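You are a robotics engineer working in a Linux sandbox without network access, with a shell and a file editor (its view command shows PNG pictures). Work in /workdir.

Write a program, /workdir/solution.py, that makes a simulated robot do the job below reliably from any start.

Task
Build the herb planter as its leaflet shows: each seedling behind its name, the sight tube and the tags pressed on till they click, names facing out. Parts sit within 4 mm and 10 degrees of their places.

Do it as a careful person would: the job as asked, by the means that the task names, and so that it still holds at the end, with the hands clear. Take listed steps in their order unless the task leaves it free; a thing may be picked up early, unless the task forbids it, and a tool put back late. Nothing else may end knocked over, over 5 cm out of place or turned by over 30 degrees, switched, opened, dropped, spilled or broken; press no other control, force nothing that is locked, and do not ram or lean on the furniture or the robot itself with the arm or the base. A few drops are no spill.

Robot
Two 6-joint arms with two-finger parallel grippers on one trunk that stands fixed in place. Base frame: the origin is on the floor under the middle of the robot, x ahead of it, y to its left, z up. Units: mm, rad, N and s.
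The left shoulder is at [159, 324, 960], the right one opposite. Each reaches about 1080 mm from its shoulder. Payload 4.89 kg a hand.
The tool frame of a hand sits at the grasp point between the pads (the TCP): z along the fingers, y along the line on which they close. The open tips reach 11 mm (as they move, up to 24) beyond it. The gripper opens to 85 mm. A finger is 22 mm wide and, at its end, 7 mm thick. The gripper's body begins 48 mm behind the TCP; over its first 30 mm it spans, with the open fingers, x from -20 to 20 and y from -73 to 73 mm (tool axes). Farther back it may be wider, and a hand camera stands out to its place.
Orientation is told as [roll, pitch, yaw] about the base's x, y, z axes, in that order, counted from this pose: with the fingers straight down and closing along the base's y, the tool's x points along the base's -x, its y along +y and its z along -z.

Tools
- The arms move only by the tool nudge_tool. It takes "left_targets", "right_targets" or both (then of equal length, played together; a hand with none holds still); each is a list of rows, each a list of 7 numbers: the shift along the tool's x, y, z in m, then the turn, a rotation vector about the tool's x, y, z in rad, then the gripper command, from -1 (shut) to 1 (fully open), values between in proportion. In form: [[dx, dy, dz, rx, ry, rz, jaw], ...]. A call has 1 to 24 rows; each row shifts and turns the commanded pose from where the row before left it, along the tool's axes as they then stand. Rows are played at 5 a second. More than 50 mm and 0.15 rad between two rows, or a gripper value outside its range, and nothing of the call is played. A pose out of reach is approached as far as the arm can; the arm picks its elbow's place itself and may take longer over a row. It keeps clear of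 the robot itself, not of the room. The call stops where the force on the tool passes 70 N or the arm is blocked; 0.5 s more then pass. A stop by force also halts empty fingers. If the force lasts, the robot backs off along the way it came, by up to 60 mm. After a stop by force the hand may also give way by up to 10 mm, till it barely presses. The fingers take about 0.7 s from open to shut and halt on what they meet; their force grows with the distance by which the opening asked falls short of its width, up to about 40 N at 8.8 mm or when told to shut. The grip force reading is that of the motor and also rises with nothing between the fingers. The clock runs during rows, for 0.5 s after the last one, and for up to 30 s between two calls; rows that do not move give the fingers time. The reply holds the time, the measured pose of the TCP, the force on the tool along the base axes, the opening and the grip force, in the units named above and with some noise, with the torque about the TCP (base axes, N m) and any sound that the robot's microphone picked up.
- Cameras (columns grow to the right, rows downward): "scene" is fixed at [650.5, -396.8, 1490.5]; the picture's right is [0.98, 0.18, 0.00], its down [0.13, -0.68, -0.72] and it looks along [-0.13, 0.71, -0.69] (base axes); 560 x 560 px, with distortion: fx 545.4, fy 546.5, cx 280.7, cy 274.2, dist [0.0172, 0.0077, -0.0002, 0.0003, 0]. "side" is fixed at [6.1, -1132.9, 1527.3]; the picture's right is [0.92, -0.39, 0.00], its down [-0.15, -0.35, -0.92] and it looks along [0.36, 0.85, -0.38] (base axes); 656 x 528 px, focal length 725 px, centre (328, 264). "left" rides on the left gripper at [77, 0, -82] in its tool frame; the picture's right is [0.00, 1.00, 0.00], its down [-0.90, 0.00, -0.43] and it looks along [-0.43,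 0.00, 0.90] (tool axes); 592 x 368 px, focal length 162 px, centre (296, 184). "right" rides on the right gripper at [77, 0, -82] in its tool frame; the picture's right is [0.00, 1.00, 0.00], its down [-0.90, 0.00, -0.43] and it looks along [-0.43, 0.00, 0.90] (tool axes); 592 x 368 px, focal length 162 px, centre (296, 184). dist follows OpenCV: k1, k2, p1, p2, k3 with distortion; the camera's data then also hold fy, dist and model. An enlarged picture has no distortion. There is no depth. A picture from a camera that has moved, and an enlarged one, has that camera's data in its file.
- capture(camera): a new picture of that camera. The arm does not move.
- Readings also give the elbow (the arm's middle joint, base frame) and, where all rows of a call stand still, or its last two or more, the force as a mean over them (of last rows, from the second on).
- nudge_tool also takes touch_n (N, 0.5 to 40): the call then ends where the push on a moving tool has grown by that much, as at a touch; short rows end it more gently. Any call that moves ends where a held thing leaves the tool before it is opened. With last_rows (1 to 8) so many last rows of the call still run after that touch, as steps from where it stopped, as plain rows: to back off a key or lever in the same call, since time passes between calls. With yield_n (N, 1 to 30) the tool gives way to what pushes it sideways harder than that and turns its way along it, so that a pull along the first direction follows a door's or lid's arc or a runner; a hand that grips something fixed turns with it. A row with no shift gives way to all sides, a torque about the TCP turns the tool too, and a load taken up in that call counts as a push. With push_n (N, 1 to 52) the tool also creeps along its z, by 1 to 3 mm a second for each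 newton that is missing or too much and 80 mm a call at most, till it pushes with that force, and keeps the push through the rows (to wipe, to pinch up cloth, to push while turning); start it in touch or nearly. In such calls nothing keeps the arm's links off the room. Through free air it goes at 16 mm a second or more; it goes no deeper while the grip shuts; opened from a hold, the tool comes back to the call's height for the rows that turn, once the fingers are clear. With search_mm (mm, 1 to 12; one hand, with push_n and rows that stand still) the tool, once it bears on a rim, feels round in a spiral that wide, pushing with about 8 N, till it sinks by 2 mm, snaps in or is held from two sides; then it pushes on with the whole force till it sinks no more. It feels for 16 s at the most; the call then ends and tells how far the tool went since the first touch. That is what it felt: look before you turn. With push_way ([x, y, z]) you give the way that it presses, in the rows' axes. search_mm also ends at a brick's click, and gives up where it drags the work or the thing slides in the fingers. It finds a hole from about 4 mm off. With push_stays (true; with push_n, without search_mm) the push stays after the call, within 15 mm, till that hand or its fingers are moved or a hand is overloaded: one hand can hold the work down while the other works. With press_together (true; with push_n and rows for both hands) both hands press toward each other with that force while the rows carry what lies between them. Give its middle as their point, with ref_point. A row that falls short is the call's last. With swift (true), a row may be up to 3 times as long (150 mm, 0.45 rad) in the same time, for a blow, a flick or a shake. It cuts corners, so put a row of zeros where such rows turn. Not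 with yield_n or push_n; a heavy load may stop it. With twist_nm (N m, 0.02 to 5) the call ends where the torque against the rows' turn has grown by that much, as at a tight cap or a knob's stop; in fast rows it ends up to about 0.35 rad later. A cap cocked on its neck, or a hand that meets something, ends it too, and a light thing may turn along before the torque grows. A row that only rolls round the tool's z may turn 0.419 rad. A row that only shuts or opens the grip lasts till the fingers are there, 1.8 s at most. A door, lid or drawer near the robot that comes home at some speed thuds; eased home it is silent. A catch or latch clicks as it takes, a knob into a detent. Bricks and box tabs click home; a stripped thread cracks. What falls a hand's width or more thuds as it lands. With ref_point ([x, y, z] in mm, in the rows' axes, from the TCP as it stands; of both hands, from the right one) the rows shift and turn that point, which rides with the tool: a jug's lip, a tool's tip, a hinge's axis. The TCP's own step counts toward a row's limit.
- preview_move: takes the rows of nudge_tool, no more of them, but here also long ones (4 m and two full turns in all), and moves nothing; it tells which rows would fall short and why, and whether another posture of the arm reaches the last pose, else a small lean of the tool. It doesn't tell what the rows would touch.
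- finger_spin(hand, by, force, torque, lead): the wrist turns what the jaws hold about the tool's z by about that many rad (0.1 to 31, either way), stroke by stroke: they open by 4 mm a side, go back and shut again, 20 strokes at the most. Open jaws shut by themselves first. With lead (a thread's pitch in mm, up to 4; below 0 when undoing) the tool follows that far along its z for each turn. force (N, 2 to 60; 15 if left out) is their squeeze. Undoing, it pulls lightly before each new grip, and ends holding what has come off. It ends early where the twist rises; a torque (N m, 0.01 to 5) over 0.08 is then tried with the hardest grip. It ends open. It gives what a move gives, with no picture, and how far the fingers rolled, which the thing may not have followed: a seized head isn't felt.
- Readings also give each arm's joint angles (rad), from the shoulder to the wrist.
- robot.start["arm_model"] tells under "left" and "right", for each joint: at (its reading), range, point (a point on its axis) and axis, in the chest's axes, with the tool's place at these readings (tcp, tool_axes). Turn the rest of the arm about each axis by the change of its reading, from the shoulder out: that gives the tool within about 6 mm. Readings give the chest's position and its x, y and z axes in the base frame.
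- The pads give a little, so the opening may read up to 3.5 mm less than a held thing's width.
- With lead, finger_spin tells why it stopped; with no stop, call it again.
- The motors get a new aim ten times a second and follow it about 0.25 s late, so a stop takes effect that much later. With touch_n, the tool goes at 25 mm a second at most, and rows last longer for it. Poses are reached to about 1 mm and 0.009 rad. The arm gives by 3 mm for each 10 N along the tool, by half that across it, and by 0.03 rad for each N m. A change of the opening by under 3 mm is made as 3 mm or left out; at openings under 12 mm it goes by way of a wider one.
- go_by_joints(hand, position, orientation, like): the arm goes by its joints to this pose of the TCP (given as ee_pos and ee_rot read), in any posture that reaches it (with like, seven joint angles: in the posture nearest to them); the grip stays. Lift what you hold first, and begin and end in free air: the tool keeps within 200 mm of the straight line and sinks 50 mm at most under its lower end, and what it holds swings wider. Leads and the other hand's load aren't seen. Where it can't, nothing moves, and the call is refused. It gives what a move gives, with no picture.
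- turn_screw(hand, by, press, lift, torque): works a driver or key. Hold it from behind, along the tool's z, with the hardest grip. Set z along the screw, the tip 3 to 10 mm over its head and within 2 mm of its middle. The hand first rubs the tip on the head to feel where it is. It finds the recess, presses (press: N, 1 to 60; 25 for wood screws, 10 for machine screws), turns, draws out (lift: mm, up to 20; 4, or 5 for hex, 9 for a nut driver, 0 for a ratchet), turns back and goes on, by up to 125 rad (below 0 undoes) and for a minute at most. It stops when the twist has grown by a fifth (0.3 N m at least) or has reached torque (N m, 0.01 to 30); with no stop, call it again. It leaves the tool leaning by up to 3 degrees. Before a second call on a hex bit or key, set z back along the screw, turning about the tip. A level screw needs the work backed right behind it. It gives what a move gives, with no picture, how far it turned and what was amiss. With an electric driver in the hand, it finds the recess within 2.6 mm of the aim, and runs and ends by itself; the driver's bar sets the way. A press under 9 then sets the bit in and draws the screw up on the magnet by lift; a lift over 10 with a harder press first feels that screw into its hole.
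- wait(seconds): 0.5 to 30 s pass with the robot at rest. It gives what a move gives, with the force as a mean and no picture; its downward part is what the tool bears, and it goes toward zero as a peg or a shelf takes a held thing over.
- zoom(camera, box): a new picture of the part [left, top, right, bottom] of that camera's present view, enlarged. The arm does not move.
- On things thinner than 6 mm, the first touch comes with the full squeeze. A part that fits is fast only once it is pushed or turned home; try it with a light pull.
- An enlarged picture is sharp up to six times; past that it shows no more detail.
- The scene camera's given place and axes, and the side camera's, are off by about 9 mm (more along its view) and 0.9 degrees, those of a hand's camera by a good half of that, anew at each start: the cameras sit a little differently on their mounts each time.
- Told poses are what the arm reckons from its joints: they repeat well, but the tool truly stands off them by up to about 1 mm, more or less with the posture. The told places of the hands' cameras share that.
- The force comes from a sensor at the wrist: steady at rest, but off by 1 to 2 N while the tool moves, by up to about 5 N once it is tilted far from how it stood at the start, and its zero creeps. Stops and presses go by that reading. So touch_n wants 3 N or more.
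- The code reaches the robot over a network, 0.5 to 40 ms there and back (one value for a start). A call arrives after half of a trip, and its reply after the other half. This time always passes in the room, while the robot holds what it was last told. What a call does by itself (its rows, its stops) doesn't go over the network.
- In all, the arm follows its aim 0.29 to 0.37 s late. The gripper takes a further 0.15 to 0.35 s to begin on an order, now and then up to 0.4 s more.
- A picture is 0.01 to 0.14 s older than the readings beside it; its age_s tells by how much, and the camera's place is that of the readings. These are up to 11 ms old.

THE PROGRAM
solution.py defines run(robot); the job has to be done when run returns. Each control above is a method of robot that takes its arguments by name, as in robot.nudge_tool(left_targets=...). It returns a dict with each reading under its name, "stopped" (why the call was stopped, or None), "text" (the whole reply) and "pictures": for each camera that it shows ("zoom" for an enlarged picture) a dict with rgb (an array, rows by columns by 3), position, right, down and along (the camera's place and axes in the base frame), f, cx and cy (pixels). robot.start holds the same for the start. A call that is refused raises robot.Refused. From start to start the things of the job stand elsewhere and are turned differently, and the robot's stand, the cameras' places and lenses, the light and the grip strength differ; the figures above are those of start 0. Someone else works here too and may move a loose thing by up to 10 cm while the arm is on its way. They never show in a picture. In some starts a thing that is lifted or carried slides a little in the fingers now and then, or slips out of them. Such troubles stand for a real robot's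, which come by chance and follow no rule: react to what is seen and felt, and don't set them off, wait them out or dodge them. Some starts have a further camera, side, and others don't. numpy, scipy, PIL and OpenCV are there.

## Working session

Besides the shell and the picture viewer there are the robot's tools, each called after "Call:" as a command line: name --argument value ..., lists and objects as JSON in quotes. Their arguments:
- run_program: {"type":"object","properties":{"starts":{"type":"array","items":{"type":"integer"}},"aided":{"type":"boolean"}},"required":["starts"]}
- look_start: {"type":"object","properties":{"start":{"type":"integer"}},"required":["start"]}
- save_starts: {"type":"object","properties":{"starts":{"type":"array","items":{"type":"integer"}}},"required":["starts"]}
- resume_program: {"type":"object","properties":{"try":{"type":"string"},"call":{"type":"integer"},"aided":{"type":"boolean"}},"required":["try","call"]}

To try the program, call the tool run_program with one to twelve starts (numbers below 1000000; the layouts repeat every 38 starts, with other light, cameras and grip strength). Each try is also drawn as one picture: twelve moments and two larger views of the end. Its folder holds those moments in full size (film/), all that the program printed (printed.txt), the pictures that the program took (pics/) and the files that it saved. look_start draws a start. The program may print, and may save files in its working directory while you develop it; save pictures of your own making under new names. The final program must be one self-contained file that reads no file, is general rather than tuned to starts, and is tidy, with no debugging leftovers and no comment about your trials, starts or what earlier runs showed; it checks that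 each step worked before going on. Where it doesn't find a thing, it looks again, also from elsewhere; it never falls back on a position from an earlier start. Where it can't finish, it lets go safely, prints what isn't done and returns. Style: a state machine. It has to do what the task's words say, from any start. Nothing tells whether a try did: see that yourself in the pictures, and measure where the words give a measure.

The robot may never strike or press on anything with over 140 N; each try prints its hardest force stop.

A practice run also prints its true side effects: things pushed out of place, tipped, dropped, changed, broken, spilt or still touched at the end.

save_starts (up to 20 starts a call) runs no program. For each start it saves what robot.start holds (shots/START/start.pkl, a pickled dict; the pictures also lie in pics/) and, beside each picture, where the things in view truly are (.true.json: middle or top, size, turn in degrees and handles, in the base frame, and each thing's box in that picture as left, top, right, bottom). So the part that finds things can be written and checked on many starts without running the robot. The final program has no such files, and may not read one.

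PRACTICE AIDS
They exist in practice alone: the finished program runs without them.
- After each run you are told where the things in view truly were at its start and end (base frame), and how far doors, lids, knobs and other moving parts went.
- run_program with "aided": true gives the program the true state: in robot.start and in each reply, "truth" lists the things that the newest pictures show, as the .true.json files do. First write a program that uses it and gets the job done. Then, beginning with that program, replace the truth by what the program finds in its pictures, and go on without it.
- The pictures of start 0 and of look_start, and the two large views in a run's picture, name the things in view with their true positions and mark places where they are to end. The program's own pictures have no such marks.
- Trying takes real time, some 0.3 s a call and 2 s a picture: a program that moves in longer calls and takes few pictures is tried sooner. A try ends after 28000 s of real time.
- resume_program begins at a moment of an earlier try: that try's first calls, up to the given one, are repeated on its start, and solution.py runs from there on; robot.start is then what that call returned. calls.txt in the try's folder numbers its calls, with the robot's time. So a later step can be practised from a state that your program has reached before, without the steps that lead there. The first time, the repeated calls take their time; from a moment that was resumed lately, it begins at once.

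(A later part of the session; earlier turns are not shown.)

View /workdir/v/a.png

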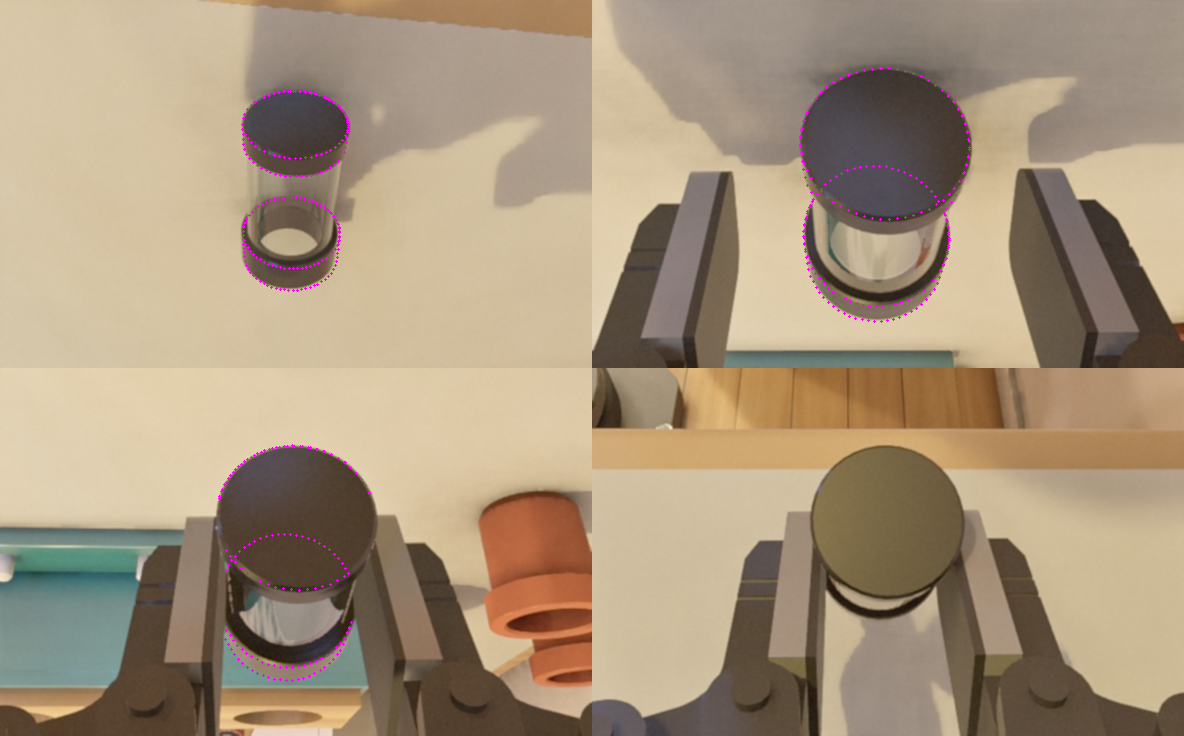

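```bash
cd /workdir && ls && wc -l src/*.py
```

```text
base.py
build.py
dev.py
dims.pkl
dims.py
ed.py
leaf.py
lg.sh
mont.py
pics
plotc.py
probe.py
probe2.py
probe3.py
rect.py
replay.py
resume.txt
rooms.pkl
runs
shots
show.py
sm.sh
solution.py
src
src_013
src_014
start0
stats.pkl
stats.py
t1.py
t_a.py
t_all.py
t_b.py
t_c.py
t_clut.py
t_corner.py
t_corner2.py
t_d.py
t_hand.py
t_ik.py
t_leaf.py
t_over.py
t_plan.py
t_rel.py
t_slip.py
t_survey.py
t_why.py
t_world.py
truth.py
v
  100 src/a_geom.py
  152 src/b_kit.py
  410 src/c_vision.py
  232 src/d_survey.py
  143 src/e_arm.py
  380 src/f_plan.py
  495 src/g_job.py
 1912 total
```

```bash
cd /workdir && cat src/g_job.py
```

```text
# ------------------------------------------------------------------- the job

TABLE_HEIGHT = 740.0
PARKED = shift(350, -450, 1150) @ TOOL_DOWN
OVERVIEWS = [shift(480, 300, 1150), shift(560, 220, 1200), shift(420, 160, 1220)]
WIDE_BOX = [127, 0, 465, 210]       # the part of the hand's picture that lies clear of the fingers
SWEEP = [   # from the table's front and left edges: x, y and height; then the hand's yaw and tilt
    (185, 200, 250, 0, 0), (185, 410, 250, 0, 0), (185, 620, 250, 0, 0), (330, 640, 230, 0, -0.45),
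    (385, 620, 250, 0, 0), (385, 410, 250, 0, 0), (385, 200, 250, 0, 0), (300, 170, 200, 0.35, -0.6)]
WICK_TRIES = np.array([(0, 0), (1.1, 0), (-1.1, 0), (0, 1.1), (0, -1.1)])     # along the pads and across them
MOST_SETBACKS, MOST_MOVES = 4, 20   # for one step


class Setback(Exception):
    """A step didn't go as it should."""


class Job:
    """The state machine. Each state is a method that returns the next one."""

    def __init__(self, robot):
        self.robot, self.arm, self.camera = robot, Arm(robot), Camera()
        self.room = self.planner = self.trough = None
        self.parts = []         # every part whose place is known
        self.seated = {}        # the part in the planter for each step done
        self.move = None        # the move under way
        self.held = None        # the pose of its part in the tool's frame
        self.view = None        # a picture that the next state needs
        self.setbacks = self.moves = 0

    def run(self):
        state = self.park
        while state:
            try:
                state = state()
            except (Setback, self.robot.Refused) as reason:
                self.report(f"setback in {state.__name__}: {reason}")
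                self.setbacks += 1
                state = None if state == self.finish else self.recover

    def report(self, text):
        print(f"{self.arm.reading['time']:.0f} s: {text}")

    # --- what is known

    @property
    def todo(self):
        return [step for step in STEPS if step not in self.seated]

    @property
    def step(self):
        return self.todo[0]

    @property
    def planter(self):
        return [self.trough, *self.seated.values()]

    @property
    def loose(self):
        return [part for part in self.parts if part not in self.planter]

    @property
    def wanted(self):
        """The loose parts that would do for the next step."""
        return [part for part in self.loose if part.kind == self.step.kind]

    @property
    def missing(self):
        return {kind: count - sum(part.kind == kind for part in self.parts) for kind, count in KIT.items()}

    def others(self, part):
        return [other for other in self.parts if other is not part]

    def lose(self, part, reason):
        self.parts.remove(part)
        raise Setback(f"the {part.kind} {reason}")

    def planter_moved(self, change):
        for part in self.planter:
            part.pose = change @ part.pose

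    def sight_planter(self, views, guide):
        """Measures one of the planter's parts again and moves the rest along; tells whether it was seen.

        Its double edges can fit in more than one place, so it is taken to have moved only if that fits much better."""
        still, moved, others = Part(guide.kind, guide.pose), Part(guide.kind, guide.pose), self.others(guide)
        refine(views, still, others, (1.3, 1.0, 0.8))
        still.score = evidence(views, still, others)
        track(views, moved, others, 8, 4)
        found = still if still.score > moved.score - 0.12 else moved
        if found.score > SEEN:
            self.planter_moved(found.pose @ inverse(guide.pose))
        return found.score > SEEN

    # --- looking and moving

    def picture(self, box=None):
        self.arm.rest()
        if box is None:
            return View(self.robot.capture(camera="left")["pictures"]["left"], self.camera, self.arm.width)
        return View(self.robot.zoom(camera="left", box=box)["pictures"]["zoom"], self.camera, self.arm.width)

    def close_up(self, points, margin):
        """An enlarged picture of some points and so many mm round them."""
        local = apply(inverse(self.arm.tool() @ CAMERA_IN_TOOL @ self.camera.mount), np.atleast_2d(points))
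        scale = CAMERA_FOCUS / np.maximum(local[:, 2:], 20)
        pixels = local[:, :2] * scale + CAMERA_SIZE / 2
        low, high = (np.clip(edge, 0, CAMERA_SIZE) for edge in
                     ((pixels - margin * scale).min(0), (pixels + margin * scale).max(0)))
        half = CAMERA_SIZE / 2 * np.clip(((high - low) / CAMERA_SIZE).max(), 0.18, 0.95)
        middle = np.clip((low + high) / 2, half, CAMERA_SIZE - half)
        return self.picture([int(round(value)) for value in (*(middle - half), *(middle + half))])

    def looks_at(self, target, margin, headings, part=None, **options):
        """Enlarged pictures of a point and so many mm round it, one for each row of headings that has a good one."""
        for yaws in headings:
            self.planner.roll = self.arm.joints[5]
            pose = self.planner.viewpoint(target, yaws, part, **options)
            if pose is not None:
                self.travel(pose, FULL_OPENING)
                yield self.close_up(target, margin)

    def view_from(self, x, y, height, yaw=0.0, tilt=0.0):
        """A picture from a place over the table, or from as near it as the arm can safely get."""
        spots = np.linspace((x, y), (self.room.front + 200, self.room.left - 380), 20)
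        poses = np.array([shift(*spot, self.room.level + height) @ spin(z=yaw) @ TOOL_DOWN @ spin(y=tilt) for spot in spots])
        self.travel(poses[np.argmax(self.planner.clearance(poses, FULL_OPENING) > 12)], FULL_OPENING)
        return self.picture(WIDE_BOX)

    def sweep(self, turn=0.0):
        """Pictures that cover the kit's part of the table."""
        return [self.view_from(self.room.front + x, self.room.left - y, height, yaw if tilt else turn, tilt)
                for x, y, height, yaw, tilt in SWEEP]

    def travel(self, goal, opening=None):
        """Goes to a tool pose along a clear way, the last of it down gently; empty fingers may change their opening."""
        arm, part = self.arm, None if self.held is None else self.move.part
        if opening is not None:
            if self.planner.clearance(arm.tool()[None], opening)[0] < 3:
                self.rise_clear()
            arm.opening = opening
        for _ in range(6):
            poses = self.planner.route(arm.tool(), goal, arm.width if part else arm.opening, part, self.held)
            if poses is None:
                raise Setback("no clear way")
            while len(poses) > 1 and np.allclose(poses[-2][:2], goal[:2], atol=0.005):
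                poses.pop()
            stopped = arm.play(poses)
            if not stopped and abs(poses[-1][2, 3] - goal[2, 3]) > 1:
                stopped = arm.line(goal, 25, touch_n=10)
            if not stopped:
                return arm.settle(goal)
            if not (part and arm.slipped):
                break
            self.check_hold()
        raise Setback(stopped)

    def lower(self, goal, force, step=4.0):
        """Goes straight to a pose unless it touches something; tells whether it did."""
        return self.arm.line(goal, step, touch_n=force) is not None

    def rise(self, height, step=15.0):
        self.arm.line(shift(z=height) @ self.arm.tool(), step)

    def rise_clear(self):
        self.rise(max(0, self.room.level + 185 - self.arm.tool()[2, 3]))

    # --- states: getting to know the place

    def park(self):
        if self.arm.line(PARKED, 45, "right"):
            raise Setback("the right arm can't get out of the way")
        return self.find_table

    def find_table(self):
        for pose in OVERVIEWS:
            self.arm.line(pose @ TOOL_DOWN, 45)
            self.view = self.picture()
            self.room = find_table(self.view, TABLE_HEIGHT)
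            if self.room:
                self.planner = Planner(self.room, self.parts)
                return self.survey
        raise Setback("the table isn't in sight")

    def survey(self):
        views = self.sweep(0.25 * (self.setbacks % 3 - 1) if self.setbacks else 0.0)
        trough, deck = (find_board(views, self.room, kind) for kind in ("trough", "deck"))
        if not (trough and deck):
            raise Setback("the trough or the deck isn't in sight")
        x, y = (trough.middle + deck.middle)[:2] / 2
        y = min(y, self.room.left - 290)
        around = [self.view_from(x, y, 175, yaw) for yaw in (2.2, 0.75, -0.75, -2.2)]
        around.append(self.view_from(x - 20, y, 190, 0, -0.5))
        level, share = calibrate(around + views, self.camera, [trough, deck], self.room.level)
        room = find_table(self.view, level)
        if share < 0.45 or not room or not find_leaflet([self.view, *views], room):
            raise Setback("the pictures don't agree")
        room.leaflet_home = room.leaflet
        self.room = self.planner.room = room
        self.trough = trough
        self.parts[:] = filter(None, [trough, find_board(views, room, "deck")])
        self.parts += find_parts(views, room, self.missing, self.parts)
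        self.report(f"found {len(self.parts)} parts")
        return self.search if any(self.missing.values()) else self.choose

    def search(self):
        """Looks the table over again for the parts that aren't where they were."""
        for turn, self.room.width in ((0.0, 700), (0.6, 700), (-0.6, 760)):
            views = self.sweep(turn)
            self.find_planter(views)
            self.parts[:] = self.planter + [part for part in self.loose if track(views, part, self.parts, 4, 4)]
            if self.missing["deck"]:
                self.parts += filter(None, [find_board(views, self.room, "deck")])
            self.parts += find_parts(views, self.room, self.missing, self.parts)
            if not self.todo or self.wanted:
                return self.choose
        raise Setback(f"no {self.step.kind} in sight")

    def find_planter(self, views):
        if not self.sight_planter(views, self.trough):
            turns = [turn_about(self.trough, self.trough.pose, 0, 0, 0, rad(a)) for a in range(-30, 31, 3)]
            self.planter_moved(search(views, self.trough.shape, turns, grid(120, 5), 5.0)[1] @ inverse(self.trough.pose))
            if not self.sight_planter(views, self.trough):
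                raise Setback("the planter isn't in sight")

    # --- states: what to do next

    def choose(self):
        self.moves += 1
        self.planner.roll = self.arm.joints[5]
        if self.moves > MOST_MOVES:
            return self.finish
        if not self.todo:
            self.move = self.planner.shove(0)
            return self.slide_leaflet if self.move else self.inspect
        if not self.wanted:
            return self.search
        if self.step.kind in TAGS and self.wanted[0].upright and not self.wanted[0].read:
            return self.read_tag
        self.move = self.planner.next_move(self.wanted, self.loose, self.step, self.trough.pose @ self.step.seat)
        if self.move is None:
            raise Setback(f"no way to take the {self.step.kind}")
        return self.slide_leaflet if isinstance(self.move, Shove) else self.approach

    def read_tag(self):
        """Looks on which face a standing tag bears its name, and turns its frame to suit."""
        tag = self.wanted[0]
        yaws = heading(tag.pose[:3, 1]) + np.array([0, np.pi, 0.5, -0.5, np.pi + 0.5, np.pi - 0.5])
        view = first(self.looks_at(tag.middle, 45, [yaws], tag))
        if view is None:
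            raise Setback(f"no place to read the {tag.kind} from")
        there = track([view], tag, self.parts)
        if not (there or hidden(view, tag, self.parts)):
            self.lose(tag, "isn't where it was")
        face, share = lettering(view, tag, self.parts)
        if not there or share is None:
            self.planner.shunned.append(view.tool)
            return self.choose
        if (share > 0.12) != (face < 0):
            tag.pose = tag.pose @ spin(z=np.pi)
        tag.read = True
        return self.choose

    def slide_leaflet(self):
        """Pushes the leaflet's stand along by its edge, out of the hand's way or back again."""
        arm, shove, room = self.arm, self.move, self.room
        self.travel(shove.start @ shift(z=-HOVER), 0.0)
        if self.lower(shove.start, 5, 10):
            self.planner.shunned.append(shove.start)
        else:
            self.lower(shove.end, 15, 10)
            arm.line(shift(*-12 * np.sign(shove.way) * room.leaflet[:3, 1]) @ arm.tool(), 10)
            room.leaflet = room.leaflet @ shift(y=shove.way)
        arm.line(arm.tool() @ shift(z=-HOVER), 20)
        x, y = room.leaflet[:2, 3]
        if not find_leaflet([self.view_from(x - 110, y + side, 230, 0, -0.3) for side in (60, -60)], room):
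            raise Setback("the leaflet isn't in sight")
        return self.choose

    # --- states: one move

    def approach(self):
        """Hovers over the part and makes sure that it lies as planned."""
        part = self.move.part
        self.travel(shift(z=HOVER) @ part.pose @ self.move.grasp, self.move.opening)
        before = part.outline
        self.view = self.close_up(before, 22)
        if not (track([self.view], part, self.parts) or hidden(self.view, part, self.parts)):
            self.lose(part, "isn't where it was")
        return self.choose if np.abs(part.outline - before).max() > 4 else self.grasp

    def grasp(self):
        arm, move, part = self.arm, self.move, self.move.part
        self.planner.shunned.append(part.pose @ move.grasp)
        if self.lower(shift(z=3) @ part.pose @ move.grasp, 5, 8):
            raise Setback("the fingers met something on their way down")
        view = self.close_up(part.outline, 10)
        if track([view], Part(part.kind, part.pose), self.others(part), 3, 4):
            refine([self.view, view], part, self.parts, (1.3, 1.0, 0.8))
        elif not hidden(view, part, self.parts):
            raise Setback(f"the {part.kind} isn't between the fingers")
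        move.origin = part.pose
        arm.settle(part.pose @ move.grasp)
        arm.grip(move.width - 3.2 if part.kind == "wick" else 0.0)      # felt must keep its hole open
        if abs(arm.width - move.width) > 5:
            raise Setback(f"the fingers closed to {arm.width:.0f} mm")
        held = inverse(arm.tool()) @ part.pose
        self.held = shift(y=-apply(held, part.shape.middle)[1]) @ held
        self.rise(HOVER)
        self.check_hold()
        self.planner.shunned.pop()
        return self.carry

    def check_hold(self):
        """Makes sure that the part is in the fingers, and looks how it sits there."""
        part = self.move.part
        part.pose = self.arm.tool() @ self.held
        view = self.close_up(part.outline, 12)
        if abs(self.arm.width - self.move.width) > 5:
            raise Setback(f"the {part.kind} slipped")
        held = in_hand(view, part, self.held, self.parts)
        if held is not None:
            self.held, part.pose = held, self.arm.tool() @ held
        elif not hidden(view, part, self.parts):
            raise Setback(f"the {part.kind} isn't seen in the fingers")

    def tool_for(self, goal):
        """The tool's pose that puts the held part at a goal."""
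        if self.move.part.shape.round and goal[2, 2] > 0.9:
            goal = goal @ spin(z=heading(self.move.grasp[:3, 1]) - heading(self.held[1, :3]))
        return goal @ inverse(self.held)

    def carry(self):
        """Brings the part over its goal; the deck stays to one side, where it doesn't hide the trough."""
        move = self.move
        hover = shift(z=28 + self.step.lead * move.final) @ self.tool_for(move.goal)
        if move.final and move.part.kind == "deck":
            across = self.trough.pose[:3, 1]
            hover = shift(*-110 * np.sign(across[0]) * across) @ hover
        self.travel(hover)
        self.check_hold()
        return self.aim if move.final else self.set_down

    def let_go(self):
        """Opens the fingers as far as there is room, and lifts them off."""
        move, tool = self.move, self.arm.tool()[None]
        openings = [min(move.width + spare, FULL_OPENING) for spare in (24, 14, 9)]
        roomy = [opening for opening in openings if self.planner.room_to_land(tool, move.part, opening, opening)[0] > 1.5]
        self.arm.grip(roomy[0] if roomy else move.width + 6)
        self.held = None
        self.rise(HOVER)

    def put_down(self, pose):
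        """Lowers the held part from just over a pose until it bears, and lets go."""
        goal = self.tool_for(pose)
        self.arm.line(shift(z=20) @ goal, 10)
        self.lower(shift(z=-15) @ goal, 3, 3)
        self.let_go()
        self.move.part.pose = pose

    def set_down(self):
        part = self.move.part
        self.put_down(self.move.goal)
        view = self.close_up(part.outline, 25)
        if not (track([view], part, self.parts) or hidden(view, part, self.parts)):
            self.lose(part, "didn't stay where it was put")
        return self.choose

    def aim(self):
        """Measures the part that takes this one, from close above it."""
        move, step = self.move, self.step
        guide = self.seated.get(step.guide, self.trough)
        before = guide.pose
        view = self.close_up(*((guide.outline, 8) if step.kind == "deck" else (apply(self.trough.pose, step.entry), 60)))
        if not self.sight_planter([view], guide):
            self.planner.shunned.append(self.tool_for(move.goal))
            raise Setback("the planter isn't seen where it was")
        move.goal = guide.pose @ inverse(before) @ move.goal
        return self.insert

    @property
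    def proud(self):
        """How far the held part's foot stands over its seat."""
        return (self.arm.tool() @ self.held)[2, 3] - self.move.goal[2, 3]

    def press(self, force, **options):
        """Presses straight down; tells whether a click was heard."""
        tool = self.arm.tool()
        self.arm.play([tool] * 4, push_n=force, push_way=(-UP @ tool[:3, :3]).tolist(), **options)
        return self.arm.clicked

    def insert(self):
        """Lowers the part into its seat. If it sticks, a hard part is pressed and then feels for the way in;
        a wick, which would tip, is tried again a little to one side."""
        arm, move, step = self.arm, self.move, self.step
        goal = self.tool_for(move.goal)
        if step.kind == "wick":
            goal = shift(*WICK_TRIES[move.misses] @ np.array([np.cross(goal[:3, 1], UP), goal[:3, 1]])) @ goal
        if step.kind == "deck":
            arm.line(shift(z=step.lead + 28) @ goal, 20)
        arm.line(shift(z=step.lead + 4) @ goal, 10)
        arm.settle(shift(z=step.lead + 4) @ goal)
        self.lower(shift(z=-5) @ goal, 4, 2.5)
        clicked = arm.clicked
        if self.proud > step.catch and step.kind != "wick":
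            clicked = self.press(12 if step.clicks else 9)
        if self.proud > step.catch and step.kind != "wick":
            clicked = self.press(30 if step.clicks else 10, search_mm=3)
            if self.proud < step.catch:
                dragged = shift(*(arm.tool() - goal)[:2, 3])
                self.planter_moved(dragged)
                move.goal = dragged @ move.goal
        if step.clicks and not clicked and self.proud < step.catch:
            clicked = self.press(34)
        if self.proud < step.catch and (clicked or not step.clicks):
            return self.release
        self.rise(step.lead + 28 - self.proud, 8)
        move.misses += 1
        if move.misses < (len(WICK_TRIES) if step.kind == "wick" else 3):
            return self.carry
        self.planner.shunned.append(goal)
        raise Setback(f"the {step.kind} doesn't go home")

    def sits(self, view, step):
        """Whether a picture shows a step's part in its seat."""
        part, guide = self.seated[step], self.seated.get(step.guide, self.trough)
        if part.kind in HERBS:
            return self.sight_planter([view], guide) and plug_shows(view, part, self.parts)

        def fits():
            found = Part(part.kind, part.pose)
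            return track([view], found, self.others(part), 3, 3, 3) and np.abs(found.pose - part.pose)[:3, 3].max() < 3.5

        return fits() or self.sight_planter([view], guide) and fits()

    def release(self):
        """Lets go, and looks whether the part sits: from where the hand is, and if need be from the sides."""
        step, part = self.step, self.move.part
        self.let_go()
        part.pose = self.move.goal
        corners = apply(part.pose, np.vstack([piece.vertices for piece in part.shape.pieces]))
        headings = heading(self.trough.pose[:3, 0]) + np.array([[1.57, 1.1, 2.04], [0, -1.57, 3.14]])
        views = itertools.chain([self.close_up(corners, 30)], self.looks_at(part.middle, part.shape.extent + 35, headings, part))
        self.seated[step] = part
        if not any(self.sits(view, step) for view in views):
            del self.seated[step]
            self.lose(part, "isn't seen in its place")
        self.report(f"the {part.kind} is in place")
        self.setbacks = self.moves = 0
        self.planner.shunned.clear()
        return self.choose

    # --- states: setbacks and the end

    def recover(self):
        if self.held is not None and self.arm.width > 3 and self.setbacks <= MOST_SETBACKS + 2:
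            return self.put_back
        if self.setbacks > MOST_SETBACKS:
            return self.finish
        if self.trough is None:
            return self.survey if self.room else self.find_table
        if self.held is not None:
            self.parts.remove(self.move.part)
            self.held = None
        elif isinstance(self.move, Move) and self.arm.opening < self.move.width:
            self.arm.grip(self.move.opening)
        self.rise_clear()
        return self.search

    def put_back(self):
        self.travel(shift(z=45) @ self.tool_for(self.move.origin))
        self.put_down(self.move.origin)
        return self.recover

    def inspect(self):
        """Looks the finished planter over from the front."""
        yaws = heading(self.trough.pose[:3, 1]) + np.array([0, 0.4, -0.4, 0.9, -0.9, 1.5, -1.5])
        views = [view for x in (-60, 60)
                 for view in self.looks_at(apply(self.trough.pose, (x, -25, 50)), 95, [yaws], distances=(125, 160))]
        self.inspected = [(part.kind, [(self.sits(view, step), hidden(view, part, self.parts)) for view in views])
                          for step, part in self.seated.items()]
        return self.finish

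    def finish(self):
        """Puts down whatever is still in the fingers, lifts the hand clear and tells how things stand."""
        self.report("not done: " + ", ".join(step.kind for step in self.todo) if self.todo else "the planter is built")
        if self.held is not None:
            self.lower(shift(z=self.room.level - self.arm.tool()[2, 3]) @ self.arm.tool(), 3, 10)
            self.let_go()
        if self.room:
            self.rise_clear()


def run(robot):
    Job(robot).run()
```

```bash
cd /workdir && cat src/a_geom.py src/b_kit.py
```

```text
import copy
import functools
import itertools

import cv2
import numpy as np
from scipy import ndimage
from scipy.spatial.transform import Rotation

# ------------------------------------------------------------------ geometry
# Lengths are in mm and angles in rad. A pose is a 4 x 4 matrix.

rad = np.radians
UP = np.array([0.0, 0.0, 1.0])


def shift(x=0.0, y=0.0, z=0.0):
    pose = np.eye(4)
    pose[:3, 3] = x, y, z
    return pose


def spin(x=0.0, y=0.0, z=0.0):
    """The pose that turns by the rotation vector (x, y, z)."""
    pose = np.eye(4)
    pose[:3, :3] = cv2.Rodrigues(np.array([x, y, z], float))[0]
    return pose


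def inverse(pose):
    back = np.eye(4)
    back[:3, :3] = pose[:3, :3].T
    back[:3, 3] = -pose[:3, 3] @ pose[:3, :3]
    return back


def apply(pose, points):
    return np.asarray(points, float) @ pose[:3, :3].T + pose[:3, 3]


def heading(vector):
    return float(np.arctan2(vector[1], vector[0]))


def wrap(angle):
    return (angle + np.pi) % (2 * np.pi) - np.pi


def rotation_vector(pose):
    return Rotation.from_matrix(pose[:3, :3]).as_rotvec()


def circle(radius, z, x=0.0, y=0.0, count=48):
    a = np.linspace(0, 2 * np.pi, count, endpoint=False)
    return np.stack([x + radius * np.cos(a), y + radius * np.sin(a), np.full(count, float(z))], 1)


class Round:
    """A convex solid of revolution, given by the (radius, z) corners of its profile."""

    def __init__(self, colour, *profile, x=0.0):
        self.colour, self.x = colour, x
        self.vertices = np.vstack([circle(r, z, x) for r, z in profile])
        self.radius = max(r for r, _ in profile)
        self.low, self.high = profile[0][1], profile[-1][1]

    def skin(self):
        levels = np.linspace(self.low, self.high, int((self.high - self.low) / 20) + 2)
        return np.vstack([circle(self.radius, z, self.x, count=10) for z in levels])

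    def distance(self, p):
        side = np.hypot(p[:, 0] - self.x, p[:, 1]) - self.radius
        end = np.maximum(self.low - p[:, 2], p[:, 2] - self.high)
        return np.minimum(np.maximum(side, end), 0) + np.hypot(np.maximum(side, 0), np.maximum(end, 0))


class Block:
    """A box, given by its ranges along x, y and z."""

    def __init__(self, colour, *ranges):
        self.colour = colour
        self.vertices = np.array(list(itertools.product(*ranges)), float)
        self.middle, self.half = np.mean(ranges, 1), np.ptp(ranges, axis=1) / 2

    def skin(self):
        return self.middle + list(itertools.product(*(np.linspace(-h, h, int(h / 10) + 2) for h in self.half)))

    def distance(self, p):
        d = np.abs(p - self.middle) - self.half
        return np.minimum(d.max(1), 0) + np.linalg.norm(np.maximum(d, 0), axis=1)


class Flat:
    """A convex patch of print, given by its (x, y) corners."""

    def __init__(self, colour, *corners):
        self.colour, self.vertices = colour, np.c_[np.array(corners, float), np.zeros(len(corners))]

    def skin(self):
        return self.vertices
# ------------------------------------------------------------------- the kit
# A part's frame lies in the middle of its foot, with z up. On the trough and the
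# deck x points to the float's end; the shelf and the names are on the -y side.

STATIONS = (-94.0, -28.0, 38.0)     # pegs and holes along the trough
GAUGE = 102.0                       # the float's ring and the deck's bushing
SHELF_PEGS = -55.0
HERBS = ("basil", "coriander", "chive")
TAGS = ("purple tag", "green tag", "yellow tag")
FOLIAGE = Round(None, (8, 55), (22, 72), (22, 102))


class Shape:
    """What a kind of part looks like and how it can rest on the table."""

    def __init__(self, pieces, rims=(), holes=(), lying=(), round_=True, body=None):
        self.pieces = pieces        # convex solids; those with no colour only hide things
        self.body = body or pieces  # convex solids that the robot can bump into
        self.rims = rims            # further convex outlines that show from above, by their corners
        self.holes = np.array(holes, float).reshape(-1, 3)
        self.lying = [rad(a) for a in lying]
        self.round = round_
        self.solid = np.vstack([p.vertices for p in pieces if p.colour])
        self.middle = np.array([0, 0, self.solid[:, 2].max() / 2])
        corners = np.vstack([p.vertices for p in pieces])
        self.extent = np.linalg.norm(corners - self.middle, axis=1).max()
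        self.colour = next(p.colour for p in pieces if p.colour)
        self.skin = np.vstack([p.skin() for p in self.body])

    def resting(self, x, y, level, yaw=0.0, tip=0.0):
        """The pose with the middle over (x, y), tipped about its x, lying on that level."""
        pose = shift(x, y) @ spin(z=yaw) @ spin(x=tip) @ shift(*-self.middle)
        return self.lowered(pose, level)

    def lowered(self, pose, level):
        return shift(z=level - apply(pose, self.solid)[:, 2].min()) @ pose

    def squeezed(self, way, width):
        """A copy that is pressed to a width along a direction."""
        other, loss = copy.deepcopy(self), max(0, 1 - width / np.ptp(self.solid @ way))
        for vertices in [piece.vertices for piece in other.pieces] + other.rims:
            vertices -= loss * np.outer((vertices - self.middle) @ way, way)
        return other


def make_shapes():
    opening = np.array([(-131.5, -31.5, 63.5), (131.5, -31.5, 63.5), (131.5, 31.5, 63.5), (-131.5, 31.5, 63.5)])
    shelf = Block("teal", (-122.1, 65.8), (-67.8, -34.7), (0, 8))
    walls = [Block(None, (-134.7, 134.7), side, (0, 63.5)) for side in ((-34.7, -31.5), (31.5, 34.7))] \
        + [Block(None, end, (-34.7, 34.7), (0, 63.5)) for end in ((-134.7, -131.5), (131.5, 134.7))]
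    pegs = [np.vstack([circle(4, foot, x, y), circle(4, top - 2, x, y), circle(2.7, top, x, y)])
            for x in STATIONS for y, foot, top in ((0, 7.8, 25), (SHELF_PEGS, 8, 20.8))]
    pegs += [peg[-48:] for peg in pegs] + [circle(13.6, 14, GAUGE), circle(17, 14, GAUGE)]
    seedling = Shape([Round("dark", (15.5, 0), (17.8, 11), (17.8, 55)), FOLIAGE], rims=[circle(17.8, 55)], lying=[90])
    shapes = {
        "trough": Shape([Block("teal", (-134.7, 134.7), (-34.7, 34.7), (0, 63.5)), shelf],
                        rims=[opening, *pegs], round_=False, body=walls + [shelf]),
        "deck": Shape([Block("wood", (-130.9, 130.9), (-30.9, 30.9), (0, 13.3)),
                       Round(None, (8.5, 13.3), (8.5, 22.3), x=GAUGE)],
                      rims=[circle(22.4, 13.3, x) for x in STATIONS] + [circle(8.5, 22.3, GAUGE), circle(5.3, 22.3, GAUGE)],
                      holes=[(x, 0, 5) for x in STATIONS], round_=False),
        "wick": Shape([Round("dark", (10.9, 0), (10.9, 24.9))], rims=[circle(4.4, 24.9), circle(10.9, 24.9)], lying=[90]),
        "float": Shape([Round("red", (3.3, 20.3), (3.3, 84.5)), Round("white", (13, 0), (13, 20.3))], lying=[90, 98.5]),
        "tube": Shape([Round("dark", (13.4, 0), (13.4, 9.3)), Round("dark", (12.2, 40.4), (12.2, 45.8))],
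                      rims=[circle(13.4, 9.3), circle(12.2, 45.8)], lying=[91.7], body=[Round(None, (13.4, 0), (13.4, 45.8))]),
        "pot": Shape([Round("clay", (20.8, 0), (22.5, 39.1)), Round("clay", (25.9, 39.1), (25.9, 49.7))],
                     rims=[circle(18.65, 49.7), circle(25.9, 49.7)], lying=[82.6]),
    }
    shapes.update({herb: seedling for herb in HERBS})
    for tag in TAGS:
        colour = tag.split()[0]
        shapes[tag] = Shape([Round(colour, (9.5, 0), (9.5, 14.2)), Block(colour, (-24.5, 24.5), (-2.3, 2.3), (14.5, 33.8))],
                            lying=[108], round_=False)
    return shapes


SHAPES = make_shapes()
KIT = {"wick": 3, "float": 1, "deck": 1, "tube": 1, "pot": 3, **{kind: 1 for kind in HERBS + TAGS}}


class Part:
    def __init__(self, kind, pose, score=1.0):
        self.kind, self.shape, self.pose, self.score = kind, SHAPES[kind], pose, score
        self.read = False       # whether it is known on which face a tag bears its name

    @property
    def middle(self):
        return apply(self.pose, self.shape.middle)

    @property
    def upright(self):
        return self.pose[2, 2] > 0.9

    @property
    def outline(self):
        return apply(self.pose, self.shape.solid)

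    def distance(self, points):
        local = apply(inverse(self.pose), points)
        return np.min([piece.distance(local) for piece in self.shape.pieces], 0)

    def gap(self, points):
        local = apply(inverse(self.pose), points)
        return np.min([piece.distance(local) for piece in self.shape.body], 0)


# ------------------------------------------------------------------ the hand

TOOL_DOWN = np.diag([-1.0, 1.0, -1.0, 1.0])
CAMERA_IN_TOOL = shift(77, 0, -82) @ spin(y=rad(-25.53)) @ spin(z=np.pi / 2)
CAMERA_SIZE = np.array([592.0, 368.0])
CAMERA_FOCUS = 161.6
FULL_OPENING = 85.0


def tip_reach(opening):
    """How far the fingertips reach beyond the TCP; they swing on links."""
    return np.sqrt(57.5 ** 2 - (opening / 2 - 5.7) ** 2) - 33.2


def finger_links(opening):
    """The bars of one finger as (y, z) of both ends, half thickness and half width."""
    y, tip = opening / 2, tip_reach(opening)
    knuckle = np.interp(opening, (0, 36, 60, 85), (56.6, 62, 64, 63.7)), np.interp(opening, (0, 85), (-63, -89))
    return [((y + 3.5, tip - 3.5), (y + 3.5, tip - 36), 3.5, 11),
            ((y + 10, tip - 10), (y + 10, tip - 40), 3.5, 7),
            ((y + 8.5, tip - 45), (y + 27, tip - 51), 6, 14),
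            ((y + 27, tip - 51), knuckle, 6, 14),
            ((y + 8.5, tip - 45), (13.3, -79), 6, 19.5)]


def hand_solids(opening):
    """Convex pieces of the fingers and the palm in the tool's frame."""
    solids = [Block(None, (-20, 20), (-30, 30), (-75, -48)).vertices]
    for *ends, thick, wide in finger_links(opening):
        bar = np.array([(x, y + dy, z + dz) for y, z in ends for x in (-wide, wide)
                        for dy in (-thick, thick) for dz in (-thick, thick)])
        solids += [bar, bar * (1, -1, 1)]
    return solids


@functools.lru_cache(None)
def hand_balls(opening):
    """Rows of (x, y, z, radius) that fill the gripper and its camera, in the tool's frame."""
    balls = [(x, opening / 2 + y, tip_reach(opening), 0) for x in (-11, 11) for y in (0, 7)]
    for start, end, thick, wide in finger_links(opening):
        along = np.linspace(start, end, int(np.hypot(*np.subtract(end, start)) / (1.8 * thick)) + 2)
        across = np.linspace(thick - wide, wide - thick, int((wide - thick) / (1.1 * thick)) + 2)
        balls += [(x, y, z, thick) for y, z in along for x in across]
    balls += [(0, 12, -66, 20), (0, 15, -100, 32), (-43, 7, -95, 16), (-43, 7, -110, 16)]
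    balls += [(x, -y, z, r) for x, y, z, r in balls]
    return np.array(balls + [(0, 0, -122, 40), (50, 0, -112, 13), (77, 0, -100, 21)], float)
```

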